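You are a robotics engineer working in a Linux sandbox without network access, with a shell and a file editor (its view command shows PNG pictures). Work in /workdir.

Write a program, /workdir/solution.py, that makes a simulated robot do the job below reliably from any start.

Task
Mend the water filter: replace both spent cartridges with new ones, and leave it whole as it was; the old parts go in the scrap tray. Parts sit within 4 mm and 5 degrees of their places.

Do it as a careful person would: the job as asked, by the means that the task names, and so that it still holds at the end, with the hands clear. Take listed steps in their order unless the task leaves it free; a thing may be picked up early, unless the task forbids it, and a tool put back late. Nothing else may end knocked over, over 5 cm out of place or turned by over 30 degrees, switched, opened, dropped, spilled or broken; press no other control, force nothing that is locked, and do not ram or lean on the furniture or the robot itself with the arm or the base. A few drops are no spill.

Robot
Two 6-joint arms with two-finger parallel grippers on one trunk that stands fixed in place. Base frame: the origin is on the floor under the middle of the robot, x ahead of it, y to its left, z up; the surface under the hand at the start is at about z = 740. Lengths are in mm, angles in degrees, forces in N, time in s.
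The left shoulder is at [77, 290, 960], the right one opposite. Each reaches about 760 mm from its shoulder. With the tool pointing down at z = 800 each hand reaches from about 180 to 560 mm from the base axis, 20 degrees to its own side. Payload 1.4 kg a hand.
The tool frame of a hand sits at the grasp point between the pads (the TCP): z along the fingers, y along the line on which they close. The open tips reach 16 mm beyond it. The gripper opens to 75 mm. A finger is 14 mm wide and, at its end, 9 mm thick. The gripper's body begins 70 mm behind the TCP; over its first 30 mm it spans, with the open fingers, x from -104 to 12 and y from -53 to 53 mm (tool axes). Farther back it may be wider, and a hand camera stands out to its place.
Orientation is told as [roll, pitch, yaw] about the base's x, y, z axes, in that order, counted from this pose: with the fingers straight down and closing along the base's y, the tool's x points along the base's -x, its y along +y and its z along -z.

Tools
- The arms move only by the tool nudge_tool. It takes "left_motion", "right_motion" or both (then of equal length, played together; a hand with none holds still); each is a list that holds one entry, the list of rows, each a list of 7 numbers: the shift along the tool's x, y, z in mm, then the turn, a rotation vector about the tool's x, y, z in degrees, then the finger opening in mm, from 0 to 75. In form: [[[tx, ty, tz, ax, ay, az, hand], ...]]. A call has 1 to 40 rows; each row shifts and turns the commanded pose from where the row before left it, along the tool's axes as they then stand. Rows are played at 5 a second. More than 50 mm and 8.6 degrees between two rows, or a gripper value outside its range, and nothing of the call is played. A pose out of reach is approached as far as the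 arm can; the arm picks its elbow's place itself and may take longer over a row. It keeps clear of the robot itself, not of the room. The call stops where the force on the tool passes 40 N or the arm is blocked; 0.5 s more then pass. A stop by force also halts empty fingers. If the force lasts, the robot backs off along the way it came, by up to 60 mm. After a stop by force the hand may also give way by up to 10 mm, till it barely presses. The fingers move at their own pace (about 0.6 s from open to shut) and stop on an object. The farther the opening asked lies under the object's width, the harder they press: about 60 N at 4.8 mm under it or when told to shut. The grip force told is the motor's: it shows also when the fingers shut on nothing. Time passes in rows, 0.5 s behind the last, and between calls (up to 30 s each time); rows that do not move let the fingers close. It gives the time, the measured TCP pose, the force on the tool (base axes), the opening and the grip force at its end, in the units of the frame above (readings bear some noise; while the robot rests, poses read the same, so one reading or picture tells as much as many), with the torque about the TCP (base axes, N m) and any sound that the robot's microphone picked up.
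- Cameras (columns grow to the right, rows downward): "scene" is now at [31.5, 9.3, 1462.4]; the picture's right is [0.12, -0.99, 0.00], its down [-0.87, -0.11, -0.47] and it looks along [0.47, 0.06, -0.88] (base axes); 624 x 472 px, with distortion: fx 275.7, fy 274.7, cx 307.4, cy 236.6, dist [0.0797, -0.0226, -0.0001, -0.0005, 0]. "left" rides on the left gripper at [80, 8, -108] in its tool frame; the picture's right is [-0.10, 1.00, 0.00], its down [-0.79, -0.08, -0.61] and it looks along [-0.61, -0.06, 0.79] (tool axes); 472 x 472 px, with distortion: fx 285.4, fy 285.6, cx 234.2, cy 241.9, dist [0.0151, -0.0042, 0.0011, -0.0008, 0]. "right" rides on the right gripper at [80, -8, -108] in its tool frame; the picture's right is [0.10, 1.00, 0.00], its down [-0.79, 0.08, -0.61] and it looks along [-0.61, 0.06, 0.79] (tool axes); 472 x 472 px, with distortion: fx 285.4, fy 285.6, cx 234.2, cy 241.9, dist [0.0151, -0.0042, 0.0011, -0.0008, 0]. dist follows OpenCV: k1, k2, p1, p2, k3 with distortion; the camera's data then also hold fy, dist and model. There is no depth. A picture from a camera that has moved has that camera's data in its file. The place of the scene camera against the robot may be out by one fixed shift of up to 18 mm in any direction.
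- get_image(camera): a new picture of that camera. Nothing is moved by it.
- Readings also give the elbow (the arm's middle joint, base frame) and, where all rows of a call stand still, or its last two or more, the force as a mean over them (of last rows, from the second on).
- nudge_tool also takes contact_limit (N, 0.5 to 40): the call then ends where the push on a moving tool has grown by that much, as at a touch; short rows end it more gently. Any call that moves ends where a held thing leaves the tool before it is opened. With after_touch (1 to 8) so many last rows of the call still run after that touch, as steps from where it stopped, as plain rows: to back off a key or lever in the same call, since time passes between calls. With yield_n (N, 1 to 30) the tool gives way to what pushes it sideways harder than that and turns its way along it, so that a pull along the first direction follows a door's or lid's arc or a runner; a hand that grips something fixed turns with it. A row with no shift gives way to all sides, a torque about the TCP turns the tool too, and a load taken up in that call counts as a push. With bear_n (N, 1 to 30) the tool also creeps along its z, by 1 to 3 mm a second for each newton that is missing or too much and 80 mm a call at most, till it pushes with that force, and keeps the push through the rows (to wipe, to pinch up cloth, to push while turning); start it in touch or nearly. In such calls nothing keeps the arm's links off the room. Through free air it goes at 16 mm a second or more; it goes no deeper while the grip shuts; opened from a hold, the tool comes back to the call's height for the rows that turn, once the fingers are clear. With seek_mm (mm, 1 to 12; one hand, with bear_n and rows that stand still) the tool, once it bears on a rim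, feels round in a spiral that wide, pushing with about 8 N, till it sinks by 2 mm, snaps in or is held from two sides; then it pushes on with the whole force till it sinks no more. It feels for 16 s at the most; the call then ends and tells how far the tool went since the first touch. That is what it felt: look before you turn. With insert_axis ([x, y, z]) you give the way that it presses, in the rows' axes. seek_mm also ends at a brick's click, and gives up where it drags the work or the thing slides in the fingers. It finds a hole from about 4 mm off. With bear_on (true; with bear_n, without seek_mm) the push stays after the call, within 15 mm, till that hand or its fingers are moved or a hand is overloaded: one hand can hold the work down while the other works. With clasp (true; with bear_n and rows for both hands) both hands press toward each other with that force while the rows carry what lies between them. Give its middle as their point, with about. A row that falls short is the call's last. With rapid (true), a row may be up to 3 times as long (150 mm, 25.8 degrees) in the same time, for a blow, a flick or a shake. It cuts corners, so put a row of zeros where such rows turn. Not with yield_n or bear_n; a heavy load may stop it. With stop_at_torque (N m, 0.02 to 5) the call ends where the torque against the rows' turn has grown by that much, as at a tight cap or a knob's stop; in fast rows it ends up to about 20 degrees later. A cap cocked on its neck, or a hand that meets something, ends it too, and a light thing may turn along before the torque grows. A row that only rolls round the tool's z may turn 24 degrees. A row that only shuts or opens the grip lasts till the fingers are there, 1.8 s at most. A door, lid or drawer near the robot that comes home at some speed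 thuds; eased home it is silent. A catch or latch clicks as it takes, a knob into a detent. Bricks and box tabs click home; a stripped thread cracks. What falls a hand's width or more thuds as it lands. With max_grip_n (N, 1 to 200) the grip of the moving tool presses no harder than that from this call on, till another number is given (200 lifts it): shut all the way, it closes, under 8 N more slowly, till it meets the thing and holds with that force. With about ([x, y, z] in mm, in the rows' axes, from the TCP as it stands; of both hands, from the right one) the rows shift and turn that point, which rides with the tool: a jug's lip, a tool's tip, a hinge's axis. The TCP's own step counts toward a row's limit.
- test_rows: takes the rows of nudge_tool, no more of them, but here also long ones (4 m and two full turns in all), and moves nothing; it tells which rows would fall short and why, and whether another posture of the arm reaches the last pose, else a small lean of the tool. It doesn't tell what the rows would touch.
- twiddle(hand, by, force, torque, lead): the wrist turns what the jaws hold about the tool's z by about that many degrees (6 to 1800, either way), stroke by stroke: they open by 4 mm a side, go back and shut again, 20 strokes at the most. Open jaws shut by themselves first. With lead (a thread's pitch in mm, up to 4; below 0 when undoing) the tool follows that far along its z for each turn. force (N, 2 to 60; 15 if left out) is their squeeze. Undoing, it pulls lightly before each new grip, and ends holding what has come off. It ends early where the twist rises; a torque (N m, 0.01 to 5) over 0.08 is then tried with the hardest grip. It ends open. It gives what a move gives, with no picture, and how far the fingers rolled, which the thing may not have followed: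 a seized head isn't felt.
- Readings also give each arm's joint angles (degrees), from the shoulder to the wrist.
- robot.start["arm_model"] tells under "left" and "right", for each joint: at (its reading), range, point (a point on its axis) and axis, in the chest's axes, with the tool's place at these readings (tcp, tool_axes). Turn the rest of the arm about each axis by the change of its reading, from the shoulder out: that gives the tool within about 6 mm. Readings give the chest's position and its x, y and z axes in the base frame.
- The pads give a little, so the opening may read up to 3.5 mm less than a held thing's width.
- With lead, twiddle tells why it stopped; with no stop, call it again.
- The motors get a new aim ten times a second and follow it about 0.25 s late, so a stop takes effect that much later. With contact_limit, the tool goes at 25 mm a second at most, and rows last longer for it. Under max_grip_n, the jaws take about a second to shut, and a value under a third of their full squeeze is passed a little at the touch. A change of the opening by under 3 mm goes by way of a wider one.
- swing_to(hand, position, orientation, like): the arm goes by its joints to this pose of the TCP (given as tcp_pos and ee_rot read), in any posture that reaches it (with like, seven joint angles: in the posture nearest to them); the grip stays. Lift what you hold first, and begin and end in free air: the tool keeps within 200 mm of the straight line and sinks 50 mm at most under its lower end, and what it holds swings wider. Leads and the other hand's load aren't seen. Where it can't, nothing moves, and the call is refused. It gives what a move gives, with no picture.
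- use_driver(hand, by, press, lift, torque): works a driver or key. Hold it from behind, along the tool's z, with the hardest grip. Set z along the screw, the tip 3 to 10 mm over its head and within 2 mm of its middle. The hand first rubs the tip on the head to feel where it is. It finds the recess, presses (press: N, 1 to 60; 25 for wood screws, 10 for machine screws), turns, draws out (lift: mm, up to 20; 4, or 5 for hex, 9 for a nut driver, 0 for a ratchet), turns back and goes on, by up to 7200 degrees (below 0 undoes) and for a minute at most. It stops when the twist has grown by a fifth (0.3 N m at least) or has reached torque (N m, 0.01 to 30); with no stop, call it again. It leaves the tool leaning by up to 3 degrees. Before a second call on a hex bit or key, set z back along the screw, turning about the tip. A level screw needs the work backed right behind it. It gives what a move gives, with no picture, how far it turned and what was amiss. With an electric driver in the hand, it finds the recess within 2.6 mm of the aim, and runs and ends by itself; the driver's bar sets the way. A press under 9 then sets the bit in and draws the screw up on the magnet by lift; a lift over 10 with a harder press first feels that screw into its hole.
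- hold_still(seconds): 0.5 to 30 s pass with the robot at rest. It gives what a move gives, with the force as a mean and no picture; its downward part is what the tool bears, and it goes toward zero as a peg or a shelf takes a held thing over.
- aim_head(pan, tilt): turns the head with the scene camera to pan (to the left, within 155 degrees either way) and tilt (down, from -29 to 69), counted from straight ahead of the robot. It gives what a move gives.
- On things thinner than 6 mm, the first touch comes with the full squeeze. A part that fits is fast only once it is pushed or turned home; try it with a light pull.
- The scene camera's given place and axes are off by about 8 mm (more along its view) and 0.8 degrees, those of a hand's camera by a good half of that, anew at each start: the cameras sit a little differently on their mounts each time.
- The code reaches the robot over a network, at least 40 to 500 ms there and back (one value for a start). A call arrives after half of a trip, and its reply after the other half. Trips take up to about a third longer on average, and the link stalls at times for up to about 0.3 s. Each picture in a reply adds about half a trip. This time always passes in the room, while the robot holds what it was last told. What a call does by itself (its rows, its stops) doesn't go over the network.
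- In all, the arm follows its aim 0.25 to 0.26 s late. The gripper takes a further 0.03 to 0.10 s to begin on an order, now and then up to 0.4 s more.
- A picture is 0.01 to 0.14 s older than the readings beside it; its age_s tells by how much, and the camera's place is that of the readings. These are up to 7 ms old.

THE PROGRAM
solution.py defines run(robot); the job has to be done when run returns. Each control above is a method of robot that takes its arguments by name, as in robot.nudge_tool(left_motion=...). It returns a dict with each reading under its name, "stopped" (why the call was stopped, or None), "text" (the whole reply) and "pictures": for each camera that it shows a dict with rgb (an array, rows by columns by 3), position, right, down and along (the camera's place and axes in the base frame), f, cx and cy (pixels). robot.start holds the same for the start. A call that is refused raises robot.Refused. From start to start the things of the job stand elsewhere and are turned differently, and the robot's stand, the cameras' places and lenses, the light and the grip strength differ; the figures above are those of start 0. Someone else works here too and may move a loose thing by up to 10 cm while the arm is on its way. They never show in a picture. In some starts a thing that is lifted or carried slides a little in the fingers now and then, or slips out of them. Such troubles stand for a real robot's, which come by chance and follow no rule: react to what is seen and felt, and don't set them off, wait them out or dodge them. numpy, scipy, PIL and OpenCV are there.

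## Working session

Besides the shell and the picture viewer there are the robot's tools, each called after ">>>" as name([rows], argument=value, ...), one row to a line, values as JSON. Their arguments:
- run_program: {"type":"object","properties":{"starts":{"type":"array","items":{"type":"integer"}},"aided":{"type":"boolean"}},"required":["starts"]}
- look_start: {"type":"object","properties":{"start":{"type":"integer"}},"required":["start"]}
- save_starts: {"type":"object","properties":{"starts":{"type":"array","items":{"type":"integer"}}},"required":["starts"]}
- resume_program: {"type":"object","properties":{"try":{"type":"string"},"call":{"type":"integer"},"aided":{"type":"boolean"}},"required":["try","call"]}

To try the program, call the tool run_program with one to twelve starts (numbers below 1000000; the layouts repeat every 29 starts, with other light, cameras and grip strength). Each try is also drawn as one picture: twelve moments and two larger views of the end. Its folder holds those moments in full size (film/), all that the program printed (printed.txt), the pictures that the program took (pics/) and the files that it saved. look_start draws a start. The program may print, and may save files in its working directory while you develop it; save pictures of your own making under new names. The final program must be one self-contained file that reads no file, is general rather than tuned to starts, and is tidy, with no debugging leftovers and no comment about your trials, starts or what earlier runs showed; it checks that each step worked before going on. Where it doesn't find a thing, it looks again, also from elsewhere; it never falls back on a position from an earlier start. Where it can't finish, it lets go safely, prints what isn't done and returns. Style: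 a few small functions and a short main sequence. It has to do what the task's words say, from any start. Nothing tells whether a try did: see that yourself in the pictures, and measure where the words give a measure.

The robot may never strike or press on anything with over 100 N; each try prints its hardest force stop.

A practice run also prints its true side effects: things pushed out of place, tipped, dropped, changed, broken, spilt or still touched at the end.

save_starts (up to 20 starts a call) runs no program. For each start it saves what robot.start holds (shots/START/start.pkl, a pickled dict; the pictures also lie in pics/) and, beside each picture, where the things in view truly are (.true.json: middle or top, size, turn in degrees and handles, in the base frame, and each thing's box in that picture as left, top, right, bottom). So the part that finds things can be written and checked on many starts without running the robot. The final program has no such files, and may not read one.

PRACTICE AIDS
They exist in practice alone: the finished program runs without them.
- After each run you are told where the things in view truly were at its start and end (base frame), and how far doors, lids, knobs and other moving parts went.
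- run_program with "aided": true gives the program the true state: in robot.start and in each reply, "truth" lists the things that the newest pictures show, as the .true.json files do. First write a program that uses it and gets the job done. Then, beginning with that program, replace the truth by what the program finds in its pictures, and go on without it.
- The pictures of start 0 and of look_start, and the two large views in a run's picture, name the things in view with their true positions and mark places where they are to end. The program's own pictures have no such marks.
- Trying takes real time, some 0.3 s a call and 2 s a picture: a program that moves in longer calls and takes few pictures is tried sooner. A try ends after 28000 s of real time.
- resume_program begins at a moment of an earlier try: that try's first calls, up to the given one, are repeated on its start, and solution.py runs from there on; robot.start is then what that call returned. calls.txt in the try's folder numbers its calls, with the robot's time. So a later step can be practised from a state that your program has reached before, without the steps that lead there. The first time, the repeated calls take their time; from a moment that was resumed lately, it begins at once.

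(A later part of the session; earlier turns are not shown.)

```bash
cd /workdir && cat src/p1.py src/p2.py src/p3.py
```

```text
"""Replace the two spent cartridges of the water filter and put its hood back.

The hand cameras fit outline models of the parts; one Kalman filter turns these
fits into the places of the parts and into a calibration of the two arms.
Lengths are in mm, angles in degrees, forces in N; poses are 4 x 4 matrices.
"""
import itertools
from collections import namedtuple
from contextlib import suppress

import cv2
import numpy as np
from numpy.linalg import inv, norm
from scipy.linalg import block_diag
from scipy.spatial import ConvexHull
from scipy.spatial.transform import Rotation

TABLE = 740.0
UP = np.array([0.0, 0.0, 1.0])
SIDES = {"left": 1, "right": -1}
DIRECTIONS = np.array([(np.cos(rise) * np.cos(angle), np.cos(rise) * np.sin(angle), np.sin(rise))
                       for rise in np.radians(np.arange(-90, 91, 10))
                       for angle in np.linspace(0, 2 * np.pi, 1 + int(59 * np.cos(rise)), endpoint=False)])


class Trouble(Exception):
    """A step did not work."""


# ---------------------------------------------------------------- geometry

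def turn(x=0.0, y=0.0, z=0.0):
    """The pose that turns by this rotation vector."""
    pose = np.eye(4)
    pose[:3, :3] = cv2.Rodrigues(np.radians([x, y, z]))[0]
    return pose


def shift(x=0.0, y=0.0, z=0.0):
    pose = np.eye(4)
    pose[:3, 3] = x, y, z
    return pose


def from_six(six):
    return shift(*six[:3]) @ turn(*six[3:])


def to_six(pose):
    """The shift and the rotation vector of a pose."""
    return np.r_[pose[:3, 3], np.degrees(cv2.Rodrigues(pose[:3, :3].copy())[0].ravel())]


def apply(pose, points):
    return np.asarray(points) @ pose[:3, :3].T + pose[:3, 3]


def backed(poses, *distances):
    """For each tool pose, those that lie these distances behind it."""
    return np.asarray(poses)[..., None, :, :] @ np.array([shift(z=-distance) for distance in distances])


def bearing(vector):
    return np.degrees(np.arctan2(vector[1], vector[0]))


def lean(pose):
    """The angle between a pose's z axis and the vertical."""
    return np.degrees(np.arccos(np.clip(pose[2, 2], -1, 1)))


def between(start, end, step=35.0, angle=6.0):
    """Poses along the straight way from start to end, without the start."""
    way, spin = end[:3, 3] - start[:3, 3], to_six(inv(start) @ end)[3:]
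    count = int(max(1, np.ceil(norm(way) / step), np.ceil(norm(spin) / angle)))
    return [shift(*way * k / count) @ start @ turn(*spin * k / count) for k in range(1, count + 1)]


# -------------------------------------------------------------- kinematics

DOWN = np.diag([-1.0, 1.0, -1.0, 1.0])
WRIST = np.array([-44.0, 0.0, -166.3])
LOWEST = np.array([-148.0, -88.0, 30.0, -88.0, 2.0, -118.0])
HIGHEST = np.array([173.0, 118.0, 150.0, 88.0, 178.0, 118.0])


def tool_at(point, heading, tilt):
    """A tool pose with level jaws whose fingers are tilted from straight down toward the heading."""
    return shift(*point) @ turn(z=heading) @ turn(y=-tilt) @ DOWN


def shoulder(side):
    return np.array([60.0, 300.0 * SIDES[side], 960.0])


def chain(side, q):
    """The tool's pose at these joint angles, and a point on and the axis of each joint."""
    sign = SIDES[side]
    links = [shoulder(side), (20, 0, 0), (0, 0, 264), (245, 0, 60), (0, 0, -74), (0, 0, 0)]
    axes = np.array([(0, 0, -sign), (0, 1, 0), (0, 1, 0), (0, 1, 0), (sign, 0, 0), (0, 0, sign)], float)
    pose, points = np.eye(4), []
    for k, angle in enumerate(q - np.array([0, 0, 90, 90, 90, 0])):
        pose = pose @ shift(*links[k]) @ turn(*axes[k] * angle)
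        points.append(pose[:3, 3])
        axes[k] = pose[:3, :3] @ axes[k]
    return pose @ DOWN @ shift(*-WRIST), np.array(points), axes


def angles(side, poses):
    """The joint angles for one or many tool poses; beyond reach the elbow comes out straight."""
    sign, axes = SIDES[side], np.moveaxis((poses @ DOWN)[..., :3, :3], (-2, -1), (0, 1))
    x, y, z = np.moveaxis(poses[..., :3, :] @ np.r_[WRIST, 1] - shoulder(side), -1, 0)
    swing = np.arctan2(y, x)
    ahead, across = np.cos(swing) * axes[0] + np.sin(swing) * axes[1], np.cos(swing) * axes[1] - np.sin(swing) * axes[0]
    pitch = np.arctan2(ahead[2], axes[2, 2])
    out, up = np.hypot(x, y) - 20 + 74 * np.sin(pitch), z + 74 * np.cos(pitch)
    upper, fore = 264.0, np.hypot(245, 60)
    bend = np.arccos(np.clip((out ** 2 + up ** 2 - upper ** 2 - fore ** 2) / (2 * upper * fore), -1, 1))
    lift = np.arctan2(out, up) - np.arctan2(fore * np.sin(bend), upper + fore * np.cos(bend))
    elbow = bend + np.arctan2(60, 245)
    aside, roll = np.arcsin(np.clip(-across[2], -1, 1)), np.arctan2(across[0], across[1])
    return np.degrees(np.stack([-sign * swing, lift, elbow, pitch - lift - elbow + np.pi, np.pi / 2 + sign * aside, sign * roll], -1))


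def levers(side, q, point):
    """The torque on each joint, in N m, for each N along x, y and z at a point of the tool."""
    pose, points, axes = chain(side, q)
    return np.cross(axes, apply(pose, point) - points) / 1000


def read_tool(reply, side):
    roll, pitch, yaw = reply[side + "_ee_rot"]
    return shift(*reply[side + "_tcp_pos"]) @ turn(z=yaw) @ turn(y=pitch) @ turn(x=roll) @ DOWN



# ------------------------------------------------------------------ shapes
# A solid is the convex hull of its corners. The looks of a thing are solids with a colour,
# its bulk is what the arms keep clear of, and its stances are the ways it may rest on the
# table: (pose, turns about the vertical, spread).

Kind = namedtuple("Kind", "looks bulk stances weight", defaults=[0])


def lathe(*rings, x=0.0, count=40):
    around = (np.arange(count) + 0.5) * 2 * np.pi / count
    return np.vstack([np.c_[x + r * np.cos(around), r * np.sin(around), np.full(count, z)] for r, z in rings])


def slab(length, width, bottom, top, radius, taper=0.0):
    corners = lathe((radius - taper, bottom), (radius, top), count=16)
    corners[:, :2] += np.sign(corners[:, :2]) * (length / 2 - radius, width / 2 - radius)
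    return corners


def box(xs, ys, zs):
    return np.array(list(itertools.product(xs, ys, zs)), float)


def rod(start, end, radius):
    ball = lathe((0.5, -0.87), (1, 0), (0.5, 0.87), count=8) * radius
    return np.vstack([ball + start, ball + end])


def jaws(parts, opening):
    return [(np.array(part) + (0, opening / 2, 0)) * (1, side, 1) for part in parts for side in (1, -1)]


def cartridge(colour):
    """A cartridge, counted from the middle of its cap."""
    looks = [(lathe((21.7, -8.1), (21.7, 5.9), (19.4, 8.4)), "blue"), (lathe((21.8, -84.7), (21.8, -8.1)), colour)]
    stances = [(shift(z=100.5), [0], (12, 12, 4, 0.7, 0.7, 0)),
               (shift(z=23) @ turn(y=90), range(0, 360, 20), (3, 12, 12, 12, 4, 0))]
    stances += [(shift(z=height) @ turn(y=angle), range(0, 360, 20), (12, 12, 12, 12, 12, 0))
                for height, angle in ((48, 70), (76, 45), (60, 90))]
    stances += [(shift(z=138), [0], (12, 12, 8, 6, 6, 0))]
    return Kind(looks, [lathe((22, -84), (22, 8.5), count=16), lathe((7, -100.5), (7, -84), count=8)], stances, 1.0)


def leaflet():
    """The leaning card with the two blue circles of its drawing; the wall stands behind it."""
    card = shift(0, -94, 1) @ turn(x=61)
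    circles = [(apply(card, lathe((19.5, 0), x=x) + (0, 67, 0)), "blue") for x in (48.5, 116.5)]
    sheet = apply(card, box((-210, 210), (0, 303), [0]))
    bulk = [np.vstack([sheet, box((-210, 210), [97], [0])]), box((-900, 900), (120, 200), (0, 700))]
    return Kind(circles + [(sheet, "white")], bulk, [(np.eye(4), range(-114, -60, 6), FLAT)])


FLAT = (15, 15, 0.3, 0.1, 0.1, 8)
NUDGED = (2, 2, 0, 0, 0, 1.5)
SOCKETS = [shift(37, 0, 130.5), shift(-37, 0, 130.5)]
HOOD_SEAT = shift(z=30)
KINDS = {
    "tray": Kind([(slab(141, 171, 0, 29, 13.5, taper=2.6), "red")],
                 [box((x * 64, x * 71), (-86, 86), (0, 30)) for x in (1, -1)]
                 + [box((-71, 71), (y * 79, y * 86), (0, 30)) for y in (1, -1)],
                 [(np.eye(4), range(-180, 0, 12), FLAT)]),
    "filter": Kind([(lathe((20.6, 41.6), (20.6, 44.9), x=x), "blue") for x in (37, -37)]
                   + [(slab(125.2, 50.4, 30.4, 41.6, 0.3), "grey")],
                   [box((-82, 126), (-45, 45), (0, 30)), box((-63, 63), (-25, 25), (30, 45)),
                    box((93, 107), (-56, 28), (30, 177))],
                   [(np.eye(4), range(-160, -15, 8), FLAT)]),
    "hood": Kind([(slab(59, 12, 121, 139, 2), "black"), (slab(134, 58.5, 0, 119.2, 3), "clear")],
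                 [box((-30, 30), (-7, 7), (121, 139)), box((-68, 68), (-30, 30), (0, 121))],
                 [(np.eye(4), range(-180, 0, 10), (15, 15, 1, 0.3, 0.3, 8)),
                  (shift(z=40), range(-180, 0, 10), (15, 15, 15, 8, 8, 8)),
                  (shift(z=29.3) @ turn(x=90), range(0, 360, 12), (15, 6, 15, 6, 8, 6))], 2.0),
    "leaflet": leaflet(),
    "holder": Kind([(slab(151, 71, 0, 5, 2), "grey")],
                   [box((-75, 75), (-35, 35), (0, 5))] + [lathe((17, 5), (17, 22), x=x, count=12) for x in (37, -37)],
                   [(np.eye(4), range(-180, 0, 12), FLAT)]),
    "spent": cartridge("brown"),
    "fresh": cartridge("white"),
}

FINGER_LOOKS = [[(8, 0, 13.8), (8, 2.2, 13.8), (0.8, 0, 15.6), (0.8, 1.2, 15.6), (-5.2, 0, 13.7),
                 (8, 7.2, -13.7), (8, 1, -13.7), (-21, 0.5, -2.2)],
                [(8, 9.1, -17.7), (8, 22.8, -50.7), (8, 12, -50.7), (8, 4, -17.7)]]
FINGER_BULK = [[(8, 0, 14), (8, 2.5, 14), (1, 0, 16), (-5, 0, 14), (8, 0, -14), (8, 7.5, -14), (-33, 0, -14), (-33, 3, -14)],
               [(8, 0, -14), (8, 7.5, -14), (-33, 0, -14), (-33, 3, -14), (8, 23, -51), (8, 23, -70), (8, 2, -70), (-84, 2, -64)]]
PALM = box((-104, 12), (-56, 56), (-100, -60))
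HAND_BULK = [PALM, box((-84, 0), (-42, 42), (-200, -100)), box((58, 102), (-28, 28), (-130, -90)),
             box((0, 70), (-15, 15), (-135, -105))]


def kind_of(name):
    return KINDS[name.split()[0]]


def extents(solids, directions):
    """How far each solid reaches in each direction."""
    starts = np.cumsum([0] + [len(solid) for solid in solids[:-1]])
    return np.maximum.reduceat(np.float32(np.vstack(solids) @ directions.T), starts)


def gap(solids, others):
    """A lower bound on the distance between two sets of solids; below zero where they overlap."""
    return (-extents(others, -DIRECTIONS)[None] - extents(solids, DIRECTIONS)[:, None]).max(2).min()


def hand_bulk(pose, opening):
    return [apply(pose, solid) for solid in jaws(FINGER_BULK, opening) + HAND_BULK]


def arm_bulk(side, pose, opening):
    """The solids of an arm whose tool is at this pose: fingers, hand, wrist, forearm, upper arm."""
    _, (_, base, elbow, pitch, wrist, _), axes = chain(side, angles(side, pose))
    knuckle = elbow + np.cross(pitch - elbow, axes[2]) / 4
    links = [rod(wrist, wrist + axes[4] * SIDES[side] * 70, 40), rod(pitch, wrist, 52), rod(knuckle, pitch, 46), rod(base, elbow, 55)]
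    return hand_bulk(pose, opening) + links


# ---------------------------------------------------------------- pictures

CONTRAST = {"blue": (-1, 0, 1), "red": (1, -1, 0), "brown": (0, 0, 0), "black": (-0.33, -0.34, -0.33),
            "grey": (-0.33, -0.34, -0.33), "white": (0, 0, 0), "clear": (-1.5, 0.8, 0.5)}
COLOURS = list(CONTRAST)
PALE = [COLOURS.index("white"), COLOURS.index("clear")]
BLUR = 0.4
Fit = namedtuple("Fit", "pose information vector shown agreed")


def camera_pose(picture):
    pose = shift(*picture["position"])
    pose[:3, :3] = Rotation.from_matrix(np.c_[picture["right"], picture["down"], picture["along"]]).as_matrix()
    return pose


def colour_masks(image):
    """Which of the colours each pixel may be."""
    red, green, blue = np.moveaxis(np.log(image + 0.03), 2, 0)
    light, plain = image.mean(2), np.abs(blue - red) < 0.33
    masks = {"blue": blue - red > 0.33, "red": red - green > 0.6, "black": light < 0.4,
             "brown": (red - blue > 0.05) & (red - green < 0.55) & (light < 0.75), "white": plain & (light > 0.4),
             "grey": plain & (blue - red > 0.02) & (light < 0.85), "clear": light > 0}
    return np.array([masks[colour] for colour in COLOURS])


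def contrast(change, colours):
    """How plainly a change of colour, from outside to inside, marks the edge of solids of these colours."""
    ways = np.array(list(CONTRAST.values()))[colours, None]
    return np.where(ways.any(2), (change * ways).sum(2), norm(change, axis=2) / 1.8)


class View:
    """A picture with its colours scaled so that the table is about 1, 1, 1."""

    def __init__(self, camera, picture):
        self.camera, self.told = camera, camera_pose(picture)
        self.focal = np.array([picture["f"], picture.get("fy", picture["f"])])
        self.centre = np.array([picture["cx"], picture["cy"]])
        self.dist = np.array(picture.get("dist", np.zeros(5)), float)
        rgb = picture["rgb"].astype(np.float32)
        light = rgb.mean(2)
        self.image = cv2.GaussianBlur(rgb / np.median(rgb[light >= np.percentile(light, 70)], 0), (0, 0), 0.7)
        self.masks = colour_masks(self.image)
        self.hidden = np.pad(np.zeros_like(light, np.uint8)[3:-3, 3:-3], 3, constant_values=1)

    def project(self, points):
        """The pixels of points in the camera's frame."""
        flat = points[..., :2] / np.maximum(points[..., 2:], 5)
        square = np.minimum((flat ** 2).sum(-1, keepdims=True), 2.5)
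        k1, k2, p1, p2 = self.dist[:4]
        skew = np.array([p2, p1])
        bent = flat * (1 + k1 * square + k2 * square ** 2 + 2 * (flat @ skew)[..., None]) + square * skew
        return bent * self.focal + self.centre

    def ray(self, pixel):
        lens = np.array([[self.focal[0], 0, self.centre[0]], [0, self.focal[1], self.centre[1]], [0, 0, 1]])
        return np.r_[cv2.undistortPoints(np.array([[pixel]], float), lens, self.dist).ravel(), 1]

    def cells(self, pixels):
        """The rows and columns of pixels, kept within the picture."""
        return tuple(np.clip(pixels[:, ::-1].round().astype(int), 0, np.array(self.hidden.shape) - 1).T)

    def shows(self, colours, pixels):
        return self.masks[(colours, *self.cells(pixels))]

    def paint(self, mask, points):
        """Mark a solid, with a little rim, in a mask."""
        if points[:, 2].max() > 15:
            hull = cv2.convexHull(np.clip(self.project(points[points[:, 2] > 15]), -3000, 3000).round().astype(np.int32))
            cv2.fillConvexPoly(mask, hull, 1)
            cv2.polylines(mask, [hull], True, 1, 3)


def layered(view, pose, looks, others, hidden):
    """The solids of a thing, each with its colour and the mask of what is hidden at its depth."""
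    solids = [(apply(pose, corners), k) for k, (corners, _) in enumerate(looks)] + [(points, None) for points in others]
    hidden, layers = hidden.copy(), [None] * len(looks)
    for points, k in sorted(solids, key=lambda solid: norm(solid[0], axis=1).max()):
        if k is not None:
            layers[k] = (looks[k][0], COLOURS.index(looks[k][1]), hidden.copy())
        if all(layers):
            return layers
        if k is None or looks[k][1] != "clear":
            view.paint(hidden, points)


def outline(view, pose, layers):
    """The visible outline of a thing: points on it, their normals in the picture, their colours and solids."""
    found = [(np.zeros((0, 3)), np.zeros((0, 2)), np.zeros(0, int), np.zeros(0, int))]
    for index, (corners, colour, hidden) in enumerate(layers):
        points = apply(pose, corners)
        if points[:, 2].min() < 15:
            continue
        flat = points[:, :2] / points[:, 2:] * view.focal
        ring = cv2.convexHull(flat.astype(np.float32), returnPoints=False).ravel()
        ring = np.r_[ring, ring[0]]
        length = np.r_[0, np.cumsum(norm(np.diff(flat[ring], axis=0), axis=1))]
        along = np.arange(1, length[-1], max(2.5, length[-1] / 150))
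        edge = np.searchsorted(length, along) - 1
        first, second = ring[edge], ring[edge + 1]
        part = (along - length[edge]) / (length[edge + 1] - length[edge])
        part = part * points[first, 2] / (part * points[first, 2] + (1 - part) * points[second, 2])
        spots = corners[first] + (corners[second] - corners[first]) * part[:, None]
        normals = (flat[second] - flat[first])[:, ::-1] * (1, -1)
        normals /= norm(normals, axis=1)[:, None]
        free = hidden[view.cells(view.project(apply(pose, spots)))] == 0
        found.append((spots[free], normals[free], np.full(free.sum(), colour), np.full(free.sum(), index)))
    return [np.concatenate(column) for column in zip(*found)]


def edges(view, pixels, normals, colours, reach):
    """How far out along each normal the picture's edge of that colour lies, and how plain it is (0 to 1)."""
    steps = np.arange(-reach - 1, reach + 1.01, 0.5)
    lines = (pixels[:, None] + normals[:, None] * steps[:, None]).astype(np.float32)
    profile = cv2.remap(view.image, lines, None, cv2.INTER_LINEAR, borderMode=cv2.BORDER_REPLICATE)
    slope = contrast(profile[:, :-2] - profile[:, 2:], colours)
    before, here, after, steps = slope[:, :-2], slope[:, 1:-1], slope[:, 2:], steps[2:-2]
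    peaks = np.where((here >= before) & (here > after), here, 0)
    best = np.arange(len(pixels)), np.argmax(peaks * np.exp(-0.7 * (steps / reach) ** 2), 1)
    bend = np.minimum(before[best] - 2 * here[best] + after[best], -1e-6)
    offsets = steps[best[1]] + np.clip(0.25 * (before[best] - after[best]) / bend, -0.5, 0.5)
    inside = view.shows(colours, pixels + normals * (offsets - 2)[:, None])
    return offsets, np.clip((peaks[best] - 0.008) / 0.025, 0, 1) * inside


def fit(view, guess, looks, others, doubt, reach):
    """Snap a thing onto the picture's edges, from a guess with the covariance doubt.

    Gives its pose in the camera's frame, what the picture alone says of a step from there
    (information matrix and vector), and for each solid how many outline points show and agree.
    The seventh number of the step is how far blur moves the edges of dark solids.
    """
    step, firm = np.zeros(7), block_diag(inv(doubt + np.eye(6) * 1e-4), 1 / BLUR ** 2)
    for reach in [*np.geomspace(reach, 2, 2 + int(2.5 * np.log(reach / 2))), 2]:
        pose = guess @ from_six(step[:6])
        spots, normals, colours, solids = outline(view, pose, layered(view, pose, looks, others, view.hidden))
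        if len(spots) < 15:
            return Fit(pose, np.zeros((6, 6)), np.zeros(6), np.zeros(len(looks)), np.zeros(len(looks)))
        pixels = view.project(apply(pose, spots))
        offsets, plain = edges(view, pixels, normals, colours, reach)
        tried = [view.project(apply(guess @ from_six(step[:6] + small), spots)) for small in np.eye(6) * 0.1]
        slopes = np.c_[((np.array(tried) - pixels) * normals).sum(-1).T * 10, ~np.isin(colours, PALE)]
        target = offsets + slopes[:, :6] @ step[:6]
        for width in (reach, 0.3 * reach, 0.3 * reach, 0.3 * reach):
            weights = plain / (1 + ((target - slopes @ step) / width) ** 2) / (0.5 * reach) ** 2
            matrix = (slopes.T * weights) @ slopes + firm
            step = np.linalg.solve(matrix, (slopes.T * weights) @ target)
    agree = (np.abs(target - slopes @ step) < 1) & (plain > 0.3)
    return Fit(guess @ from_six(step[:6]), inv(inv(matrix)[:6, :6]) - firm[:6, :6], firm[:6, :6] @ step[:6],
               np.bincount(solids, minlength=len(looks)), np.bincount(solids, agree, len(looks)))
```

```bash
cd /workdir && cat src/p4.py src/p5.py
```

```text
# --------------------------------------------------------------------- map

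PLAY = np.array([1.2, 1.2, 1.2, 0.3, 0.3, 0.3])


class Map:
    """A Kalman filter over six numbers for each name: the errors of the arms and cameras, the poses of things.

    The pose of a thing counts from its carrier: the filter, a hand, or (None) the room.
    """

    def __init__(self, start):
        self.first, self.slot, self.carrier, self.mount = {}, {}, {}, {}
        self.mean, self.cov = np.zeros(0), np.zeros((0, 0))
        self.joints, self.width = {side: np.zeros(6) for side in SIDES}, {}
        self.put("scene", (12, 12, 15, 0.8, 0.8, 0.8))
        for side in SIDES:
            self.mount[side] = inv(read_tool(start, side)) @ camera_pose(start["pictures"][side])
            self.put(side + " camera", (3.5, 3.5, 6, 0.3, 0.3, 0.3))
            self.put(side + " foot", (5, 5, 3, 0.25, 0.25, 0.3), turn(y=-0.85))
            self.put(side + " joints", (0.4, 0.5, 0.6, 2, 2.5, 2))
            self.put(side + " sag", (0.01, 1, 1.5, 2.5, 4, 2), mean=(0, 0.3, 0.5, 2, 6, 0))
            self.put(side + " play", PLAY)
        self.note(start)

    def note(self, reply):
        """Take the readings of a reply. The play of an arm, the rest of its error, changes as it moves."""
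        for side in SIDES:
            q, slot = angles(side, read_tool(reply, side)), self.slot[side + " play"]
            kept = np.exp(-norm(q - self.joints[side]) / 30)
            self.mean[slot] *= kept
            self.cov[slot] *= kept
            self.cov[:, slot] *= kept
            self.loosen(side + " play", PLAY * np.sqrt(1 - kept ** 2))
            self.joints[side], self.width[side] = q, reply[side + "_width"]

    def put(self, name, spread, pose=np.eye(4), mean=0):
        """Begin anew with the numbers of a name."""
        if name not in self.slot:
            self.slot[name] = np.arange(6) + len(self.mean)
            self.mean, self.cov = np.pad(self.mean, (0, 6)), np.pad(self.cov, (0, 6))
        slot = self.slot[name]
        self.first[name], self.mean[slot] = pose, mean
        self.cov[slot], self.cov[:, slot] = 0, 0
        self.loosen(name, spread)

    def loosen(self, name, spread):
        self.cov[self.slot[name], self.slot[name]] += np.square(spread)

    def numbers(self, name):
        return self.mean[self.slot[name]]

    def pose(self, name):
        return self.first[name] @ from_six(self.numbers(name))

    def set(self, name, spread, place, carrier=None):
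        """Record that a thing is at this place in the room, and what carries it."""
        self.put(name, spread, inv(self.place(carrier)) @ place)
        self.carrier[name] = carrier

    def take(self, name, side, grip):
        """Record that a hand holds a thing with the tool at this pose from it."""
        self.set(name, (1, 1, 1, 0.7, 0.7, 0.7), self.place(side) @ inv(grip), side)

    def let_go(self, name):
        self.set(name, np.full(6, 3), self.place(name))

    def give(self, name, amount):
        """Allow for a held thing having given by this much: mostly downward, and round the line of the jaws."""
        pose, slot = self.pose(name), self.slot[name]
        down = -self.place(self.carrier[name])[2, :3] * (1, 0, 1)
        steps = np.array([to_six(inv(pose) @ motion @ pose) for motion in (shift(*down), turn(y=1))])
        self.cov[np.ix_(slot, slot)] += (steps.T @ steps + np.eye(6) * 0.03) * amount ** 2
        return steps

    def place(self, name):
        """The pose of a thing or a tool in the room."""
        if name in SIDES:
            return self.tool(name, self.joints[name])
        return self.place(self.carrier[name]) @ self.pose(name) if name else np.eye(4)

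    def load(self, carrier):
        return [name for name in self.carrier if self.carrier[name] == carrier]

    def bulk(self, names):
        return [apply(self.place(name), solid) for name in names for solid in kind_of(name).bulk]

    def foot(self, side):
        return shift(*shoulder(side)) @ self.pose(side + " foot") @ shift(*-shoulder(side))

    def joint_errors(self, side, q):
        droop = -levers(side, q, (-35, 0, -95))[:, 2]
        return self.numbers(side + " joints") + self.numbers(side + " sag") * droop

    def tool(self, side, q):
        """Where the tool truly is when the joints read q."""
        return self.foot(side) @ chain(side, q + self.joint_errors(side, q))[0] @ self.pose(side + " play")

    def reading(self, side, pose):
        """What the joints read when the tool truly is at this pose."""
        q = angles(side, inv(self.foot(side)) @ pose @ inv(self.pose(side + " play")))
        return q - self.joint_errors(side, q)

    def eye(self, view):
        """The pose of the camera of the newest view."""
        if view.camera == "scene":
            return view.told @ self.pose("scene")
        return self.place(view.camera) @ self.mount[view.camera] @ self.pose(view.camera + " camera")

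    def expect(self, view, name):
        """The pose of a thing or a tool in a view, and how it changes with each number of the map."""
        pose, slopes = inv(self.eye(view)) @ self.place(name), np.zeros((6, len(self.mean)))
        sources = {view.camera} ^ {self.carrier.get(name)}
        for key in self.slot:
            if key == name or key.split()[0] in sources:
                for index in self.slot[key]:
                    self.mean[index] += 0.05
                    slopes[:, index] = to_six(inv(self.eye(view) @ pose) @ self.place(name)) / 0.05
                    self.mean[index] -= 0.05
        return pose, slopes

    def learn(self, expected, slopes, found, limit=40):
        """Take in a fit, unless it is more of a surprise than the limit allows."""
        miss = to_six(inv(expected) @ found.pose)
        blur = np.repeat([0.3 + 0.05 * norm(miss[:3]), 0.15 + 0.05 * norm(miss[3:])], 3)
        spread = slopes @ self.cov @ slopes.T + np.diag(blur ** 2)
        weight = inv(np.eye(6) + found.information @ spread)
        pull = weight @ (found.vector + found.information @ miss)
        self.surprise = pull @ (spread + inv(found.information + np.eye(6) * 1e-3)) @ pull
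        if self.surprise > limit:
            return False
        gain = self.cov @ slopes.T
        self.mean = self.mean + gain @ pull
        self.cov = self.cov - gain @ weight @ found.information @ gain.T
        self.cov = (self.cov + self.cov.T) / 2
        return True


# ------------------------------------------------------------------- sight

SPENT, FRESH = ["spent 1", "spent 2"], ["fresh 1", "fresh 2"]
THINGS = ["tray", "filter", "leaflet", "holder", "hood"] + FRESH + SPENT
MOUNTED = dict(zip(SPENT + ["hood"], SOCKETS + [HOOD_SEAT]))
WEIGHTS = {"white": 0.5, "grey": 0.5, "clear": 0.2}
GRID = box(range(200, 700, 10), range(-850, 600, 10), [TABLE])


def quality(found, looks):
    """The share of an outline that the picture bears out; faint edges count less."""
    weights = np.array([WEIGHTS.get(colour, 1) for _, colour in looks])
    return (found.agreed @ weights) / (found.shown @ weights + 6)


def onto_ray(pose, point, origin, ray):
    """Slide a pose over the table until a point of it lies on a ray."""
    point = apply(pose, point)
    return shift(*origin + ray * (point[2] - origin[2]) / min(ray[2], -0.01) - point) @ pose


def promise(view, pose, layers, depth):
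    """A quick rating of a pose: are the colours right just inside its outline, and other outside?"""
    spots, normals, colours, _ = outline(view, pose, layers)
    pixels, step = view.project(apply(pose, spots)), normals * depth
    change = view.image[view.cells(pixels - step)] - view.image[view.cells(pixels + step)]
    right = view.shows(colours, pixels - step) & (contrast(change[:, None], colours)[:, 0] > np.where(np.isin(colours, PALE), 0.04, 0.07))
    return right.sum() / (len(right) + 3)


def telling(view, pose, looks, others, hidden):
    """The layers of a thing that have the colour by which it is sought."""
    layers = layered(view, pose, looks, others, hidden)
    return [layer for layer in layers if layer[1] == layers[0][1]]


def in_view(view, pose, looks, others):
    """Is most of the outline of a thing's telling solids unhidden?"""
    shown = outline(view, pose, telling(view, pose, looks, others, view.hidden))[0]
    return len(shown) > 0.6 * len(outline(view, pose, telling(view, pose, looks, [], view.hidden * 0))[0])


class Sight:
    """Takes pictures and keeps the map up to date with them."""

    def __init__(self, robot, world):
        self.robot, self.map = robot, world
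        self.bare, self.doubted, self.stray = np.zeros(len(GRID), bool), set(), 190

    def parts(self, name):
        """The things that move as one with this one, with their poses from it."""
        if name != "filter":
            return {name: np.eye(4)}
        mounted = {part: self.map.pose(part) for part in self.map.load(name)} if name in self.map.slot else MOUNTED
        return {**mounted, name: np.eye(4)}

    def looks(self, name):
        looks = [(apply(pose, corners), colour) for part, pose in self.parts(name).items()
                 for corners, colour in kind_of(part).looks]
        return sorted(looks, key=lambda solid: solid[1] != kind_of(name).looks[0][1])

    def others(self, view, name, shade=None):
        """The solids of all other things in the camera's frame; with a shade, only those of that colour."""
        eye = inv(self.map.eye(view))
        places = {other: eye @ self.map.place(other) for other in self.map.carrier if other not in self.parts(name)}
        return [apply(places[other], corners) for other in places for corners, colour in kind_of(other).looks
                if colour == shade or not shade and colour != "clear"]

    def picture(self, camera):
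        for side in SIDES:
            self.map.loosen(side + " play", PLAY / 4)
        return View(camera, self.robot.get_image(camera=camera)["pictures"][camera])

    def check_camera(self, side):
        """Find how a hand's camera sits, from the outline of its own fingers."""
        view = self.picture(side)
        looks = [(corners, "black") for corners in jaws(FINGER_LOOKS, self.map.width[side])]
        expected, slopes = self.map.expect(view, side)
        doubt = slopes @ self.map.cov @ slopes.T * 4
        fits = [fit(view, shift(*seed) @ expected, looks, [], doubt, 14)
                for seed in itertools.product((-4, 4), (-4, 4), (-9, 0, 9))]
        found = max(fits, key=lambda found: quality(found, looks))
        return quality(found, looks) > 0.4 and self.map.learn(expected, slopes, found, 60)

    def look(self, camera, wanted=(), stray=190):
        """Take a picture, follow the things in it and seek the wanted ones that far around; gives the things seen."""
        view, self.stray = self.picture(camera), stray
        eye = inv(self.map.eye(view))
        for side in SIDES:
            solids = arm_bulk(side, self.map.place(side), self.map.width[side])
            for solid in solids[:5] if side == camera else solids:
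                view.paint(view.hidden, apply(eye, solid))
        scores = {name: self.follow(view, name) for name in THINGS if self.map.carrier.get(name, "filter") != "filter"}
        seen = [name for name in scores if scores[name] == 1]
        for name in THINGS:
            if name not in seen and not self.map.carrier.get(name):
                due = name not in scores or self.should_show(view, name)
                missed = due and scores.get(name, 1) < 0.35
                self.doubted |= {name} if missed else set()
                if (missed or name in wanted and (due or name in self.doubted)) and self.search(view, name):
                    seen.append(name)
        self.doubted -= set(seen)
        cells = view.cells(view.project(apply(inv(self.map.eye(view)), GRID)))
        self.bare |= view.masks[COLOURS.index("white")][cells] & (view.image[cells].mean(1) > 0.8) & (view.hidden[cells] == 0)
        return [part for name in seen for part in self.parts(name)]

    def should_show(self, view, name):
        return in_view(view, inv(self.map.eye(view)) @ self.map.place(name), self.looks(name), self.others(view, name))

    def follow(self, view, name):
        """Fit a thing where the map has it; gives 1 if it is there, else the quality of the fit."""
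        looks, others, held = self.looks(name), self.others(view, name), self.map.carrier[name]
        if held:
            self.map.loosen(name, np.repeat((0.2, 0.1), 3))
            slides = self.map.give(name, 0.7)
        expected, slopes = self.map.expect(view, name)
        doubt = slopes @ self.map.cov @ slopes.T * 4 + np.diag(kind_of(name).stances[0][2]) ** 2 / (400 if held else 50)
        reach = min(3 + np.sqrt(np.trace(doubt[:3, :3])) * view.focal[0] / norm(expected[:3, 3]) / 2, 16)
        found = fit(view, expected, looks, others, doubt, reach)
        if held and quality(found, looks) < 0.8:
            fits = [fit(view, expected @ from_six(seed @ slides), looks, others, doubt + slides.T @ slides * 30, 12)
                    for seed in itertools.product((0, 6, 13), (-12, 0, 12))]
            slid = max(fits, key=lambda slid: quality(slid, looks))
            if quality(slid, looks) > max(quality(found, looks) + 0.12, 0.55):
                self.map.give(name, 10)
                found = slid
        if quality(found, looks) < (0.5 if held else 0.62) or not (held or reach < 7 or in_view(view, found.pose, looks, others)):
            return quality(found, looks)
        if not self.map.learn(expected, slopes, found):
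            self.map.set(name, np.full(6, 4) if held else kind_of(name).stances[0][2], self.map.place(name), held)
            return int(self.map.learn(*self.map.expect(view, name), found))
        return 1

    def patches(self, view, name):
        """Rays to the patches of a thing's telling colour that nothing else accounts for, and their scale."""
        (corners, colour), eye = self.looks(name)[0], self.map.eye(view)
        scale = np.ptp(corners, axis=0)[:2].mean() * view.focal[0] / (eye[2, 3] - TABLE - 60) / 4
        taken = view.hidden.copy()
        for points in self.others(view, name, colour):
            view.paint(taken, points)
        blurred = cv2.GaussianBlur(np.float32(view.masks[COLOURS.index(colour)] & (taken == 0)), (0, 0), scale)
        peaks = (blurred == cv2.dilate(blurred, np.ones((9, 9)))) & (blurred > 0.08) & (blurred < 0.97)
        peaks = sorted(np.argwhere(peaks), key=lambda peak: -blurred[tuple(peak)])
        return [eye[:3, :3] @ view.ray(peak[::-1]) for peak in peaks[:14]], scale

    def plausible(self, name, place):
        """A thing is on the table, not far from where the map has it, and cannot be a drawing on the leaflet."""
        near = name not in self.map.carrier or norm(place[:2, 3] - self.map.place(name)[:2, 3]) < self.stray
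        real = name not in FRESH or "leaflet" in self.map.carrier
        return near and real and 150 < place[0, 3] < 850 and abs(place[1, 3]) < 850

    def search(self, view, name):
        """Seek a thing in a view, resting in any of its stances."""
        looks, others, eye = self.looks(name), self.others(view, name), self.map.eye(view)
        rays, scale = self.patches(view, name)
        middles = [corners.mean(0) for corners, colour in looks if colour == looks[0][1]][:2]
        fits = []
        for rank, (stance, turns, spread) in enumerate(kind_of(name).stances):
            guesses = [onto_ray(shift(z=TABLE) @ turn(z=angle) @ stance, middle, eye[:3, 3], ray)
                       for ray, middle, angle in itertools.product(rays, middles, turns)]
            guesses = [inv(eye) @ guess for guess in guesses if self.plausible(name, guess)]
            guesses.sort(key=lambda guess: promise(view, guess, layered(view, guess, looks, [], view.hidden), 1 + scale / 3))
            for guess in guesses[-8:]:
                found = fit(view, guess, looks, others, np.diag(np.square(spread) + 0.7), max(4, scale))
                fits.append((quality(found, looks) - 0.03 * rank, found, eye @ guess, np.array(spread)))
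        fits.sort(key=lambda item: -item[0])
        for score, found, guess, spread in fits:
            if (score > max(0.62, fits[0][0] - 0.15) and in_view(view, found.pose, looks, others) and self.has_room(name, eye @ found.pose)
                    and promise(view, found.pose, telling(view, found.pose, looks, others, view.hidden), 2) > 0.6):
                return self.record(view, name, found, guess, spread)
        return False

    def has_room(self, name, place):
        rest = [other for other in self.map.carrier if other not in self.parts(name) and "hood" not in (name, other)]
        return not rest or gap([apply(place, solid) for solid in kind_of(name).bulk], self.map.bulk(rest)) > -15

    def record(self, view, name, found, guess, spread):
        """Take in a thing found by a search: where the map had it after all, or at a new place."""
        if name in self.map.carrier and self.map.learn(*self.map.expect(view, name), found):
            return True
        parts, step = self.parts(name), to_six(inv(guess) @ self.map.eye(view) @ found.pose)
        self.map.set(name, spread * np.where(spread > 5, 4, 1), guess @ from_six(step * (spread > 5)))
        for part in list(parts)[:-1]:
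            self.map.set(part, np.zeros(6), self.map.place(name) @ parts[part], name)
        return self.map.learn(*self.map.expect(view, name), found, np.inf)
```

```bash
cd /workdir && cat src/p6.py src/p7.py
```

```text
# ---------------------------------------------------------------- planning

FURNITURE = [box((-500, 1200), (-1500, 1500), (0, TABLE)), box((-70, 168), (-445, 445), (0, 890)),
             box((-70, 70), (-55, 55), (0, 1500))]
UNSEEN = {"filter": box((150, 900), (-900, 900), (0, 920)), "leaflet": box((590, 900), (-900, 900), (0, 1500))}
OTHER = {"left": "right", "right": "left"}
CHANCE = np.random.default_rng(0)


class Room:
    """What an arm has to keep clear of. Its tool poses are rated by the strain on the joints and the room left."""

    def __init__(self, world, side, without=None, others=None):
        self.map, self.side = world, side
        solids = FURNITURE + [UNSEEN[name] for name in UNSEEN if name not in world.carrier]
        solids += world.bulk([name for name in world.carrier if name != without and world.carrier[name] != side])
        normals = np.vstack([ConvexHull(solid).equations[:, :3] for solid in solids if len(solid) <= 8])
        self.directions = np.vstack([DIRECTIONS, np.unique(-normals.round(3), axis=0)])
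        for pose in others or [world.place(OTHER[side])]:
            solids += arm_bulk(OTHER[side], pose, world.width[OTHER[side]])
        self.bottoms = -extents(solids, -self.directions)

    def gap(self, pose, opening, load=()):
        """The room around the arm at this tool pose, and around the solids that it holds."""
        solids = arm_bulk(self.side, pose, opening)[:-1] + [apply(pose, solid) for solid in load]
        return (self.bottoms[None] - extents(solids, self.directions)[:, None]).max(2).min()

    def strain(self, poses):
        q = angles(self.side, inv(self.map.foot(self.side)) @ poses) - self.map.numbers(self.side + " joints")
        slack = np.minimum(q - LOWEST, HIGHEST - q)
        strain = (6 / (np.abs(slack) + 4)).sum(-1) + (((q[..., 4:] - (90, 0)) / (70, 140)) ** 2).sum(-1)
        return np.where(slack.min(-1) < 1.5, np.inf, strain)

    def best(self, costs, paths, opening, load=()):
        """The cheapest of several paths of tool poses, as (cost, index); the cost is infinite if none will do."""
        costs, best = costs + self.strain(paths).max(1), (np.inf, None)
        for index in np.argsort(costs):
            room = 20.0
            for pose in paths[index]:
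                if costs[index] + crowding(room) < best[0]:
                    room = min(room, self.gap(pose, opening, load))
            if costs[index] + crowding(room) < best[0]:
                best = costs[index] + crowding(room), index
        return best

    def route(self, goal, opening, load):
        """Joint readings that lead from where the arm is to a tool pose, with as much room as can be had."""
        ends = [self.map.joints[self.side], self.map.reading(self.side, goal)]
        poses = [self.map.tool(self.side, q) for q in ends]
        tight = [(pose[:3, 3], min(self.gap(pose, opening, load), 35)) for pose in poses]

        def free(start, end, share):
            steps = joint_steps(start, end, 2.0)
            for q in steps[::-4] + steps[-3::-4] + steps[-2::-2]:
                pose = self.map.tool(self.side, q)
                need = min([35] + [room + 0.25 * max(norm(pose[:3, 3] - point) - 15, 0) for point, room in tight])
                if self.gap(pose, opening, load) < min(need * share, need - 2):
                    return False
            return True

        for share in (0.75, 0.5, 0.3):
            branches = [[ends[0]]], [[ends[1]]]
            for via in self.detours(*ends):
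                paths = [next((path + [via] for path in known if free(path[-1], via, share)), None) for known in branches]
                if all(paths):
                    stops = paths[0] + paths[1][-2::-1]
                    return [q for start, end in zip(stops, stops[1:]) for q in joint_steps(start, end, 4.5)] or ends[1:]
                for path, known in zip(paths, branches):
                    known += [path] if path else []
        raise Trouble(f"the {self.side} arm finds no free way")

    def detours(self, start, end):
        """Postures to go by: the start itself, then ones over the straight way, then ones beside it."""
        yield start
        offsets = [(part, (-back, 0, up)) for up, back in ((50, 15), (60, 70), (120, 50), (160, 130)) for part in (0.5, 0, 1)]
        offsets += [(np.clip(CHANCE.uniform(-0.5, 1.4), 0, 1), CHANCE.uniform((-0.8, -0.7, 0), (0.3, 0.7, 1)) * size)
                    for size in range(60, 260, 4)]
        for part, offset in offsets:
            pose = shift(*offset) @ self.map.tool(self.side, start + (end - start) * part)
            yield np.clip(self.map.reading(self.side, pose), LOWEST + 2, HIGHEST - 2)


def crowding(room):
    return np.inf if room < 2 else max(12 / room - 0.6, 0)


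def joint_steps(start, end, step):
    """Postures from start to end, without the start; the wrist may turn faster than the arm."""
    count = int(np.ceil(np.max(np.abs(end - start) / (1, 1, 1, 1.5, 1.5, 1.8)) / step))
    return [start + (end - start) * k / count for k in range(1, count + 1)]


# -------------------------------------------------------------------- arms

FRICTION = np.array([0.25, 1.0, 0.8, 0.8, 0.55, 0.55])
FINE = np.array([0.08, 0.1, 0.12, 0.2, 0.2, 0.3])
STIFFNESS = np.radians([80, 80, 80, 10, 10, 10])
REST = {side: tool_at((250, 420 * sign, 1040), 30 * sign, 10) for side, sign in SIDES.items()}


class Arm:
    """Moves a tool to true poses. Each joint's command leads its aim by what friction and load hold back."""

    def __init__(self, robot, world, side):
        self.robot, self.map, self.side = robot, world, side
        self.command, self.opening, self.heard = read_tool(robot.start, side), 75.0, ""
        self.lead = np.array([-FRICTION, FRICTION])

    def pose(self):
        return self.map.place(self.side)

    def held(self):
        return next(iter(self.map.load(self.side)), None)

    def send(self, aims):
        """Command these joint angles one after the other."""
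        poses = [self.command]
        for q in aims:
            poses += between(poses[-1], chain(self.side, q)[0], 48, 8.4)
        for k in range(0, len(poses) - 1, 40):
            part = poses[k:k + 41]
            rows = [[*to_six(inv(start) @ end).tolist(), self.opening] for start, end in zip(part, part[1:])]
            reply = self.robot.nudge_tool(**{self.side + "_motion": [rows]})
            self.map.note(reply)
            self.command, self.heard = part[-1], self.heard + reply.get("heard", "")
            if reply["stopped"] or "out of reach" in reply["text"]:
                self.command = read_tool(reply, self.side)
                raise Trouble(f"the {self.side} arm was stopped")

    def bearing_up(self, q, force):
        """The command that has the tool bear this many N upward at these joint angles."""
        return q + levers(self.side, q, (0, 0, 0))[:, 2] * force / STIFFNESS

    def follow(self, goals, fine=1.0):
        """Pass through these joint readings and come to rest at the last; gives which way each joint went."""
        q, ways, aims = self.map.joints[self.side], np.zeros(6), []
        weight = kind_of(self.held()).weight if self.held() else 0
        for goal in goals:
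            going = np.abs(goal - q) > FINE * fine
            ways, q = np.where(going, np.sign(goal - q), ways), np.where(going, goal, q)
            rest = self.bearing_up(goal, weight) + self.lead.mean(0)
            aims.append(rest + ways * np.ptp(self.lead, axis=0) / 2)
        self.send(aims + aims[-1:] * 2 + [rest])
        return ways

    def move(self, pose, step=20.0):
        """Go to a pose in a straight line."""
        self.follow([self.map.reading(self.side, point) for point in between(self.pose(), pose, step)])

    def settle(self, pose, within=1.5, point=(0, 0, 0)):
        """Correct until a point of the tool is that near to where the pose has it."""
        goal = self.map.reading(self.side, pose)
        for _ in range(7):
            miss = (apply(self.pose(), point) - apply(pose, point)) * (1, 1, 0.5)
            if max(norm(miss), norm(to_six(inv(pose) @ self.pose())[3:])) < within:
                return
            ways = self.follow([goal], within)
            short = np.clip(goal - self.map.joints[self.side], -0.6, 0.6)
            self.lead += short * np.where(ways == [[-1], [1]], 0.6, 0.3) * np.abs(ways)
            self.lead = np.clip(self.lead, FRICTION * [[-3.5], [-1.5]], FRICTION * [[1.5], [3.5]])

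    def load(self):
        return [apply(self.map.pose(name), solid) for name in self.map.load(self.side) for solid in kind_of(name).bulk]

    def travel(self, pose):
        """Go to a pose around whatever is in the way."""
        self.follow(Room(self.map, self.side).route(pose, self.map.width[self.side], self.load()))

    def rest(self):
        if norm(self.pose()[:3, 3] - REST[self.side][:3, 3]) > 40:
            self.travel(REST[self.side])

    def back_off(self):
        """Get out from between things: upward with a load, else backward."""
        room, pose = Room(self.map, self.side), self.pose()
        ways = [] if self.held() else [pose @ shift(z=-back) for back in (30, 60, 90)]
        ways = [pose] + [way for way in ways + [shift(z=up) @ pose for up in range(20, 170, 20)] if room.strain(way) < np.inf]
        way = max(ways, key=lambda way: min(room.gap(way, self.map.width[self.side], self.load()), 15))
        if way is not pose:
            self.move(way)

    def push(self, force):
        """Press down with this many N; the arm may well report that it is blocked."""
        with suppress(Trouble):
            self.send([self.bearing_up(self.map.joints[self.side], -force) + self.lead.mean(0)] * 4)

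    def press(self, aim, height, forces):
        """Lower a held thing to aim(height) and press ever harder, till it clicks or plainly stands on a rim.

        Gives how far it has stayed over aim(0).
        """
        self.heard = ""
        self.move(aim(height), 4)
        for force in forces:
            self.push(force)
            if "snap" in self.heard or force > 5 and self.pose()[2, 3] - aim(0)[2, 3] > 11:
                break
        self.push(0)
        return self.pose()[2, 3] - aim(0)[2, 3]

    def jaws(self, opening):
        self.opening = float(opening)
        self.send([angles(self.side, self.command)] * 4)
```

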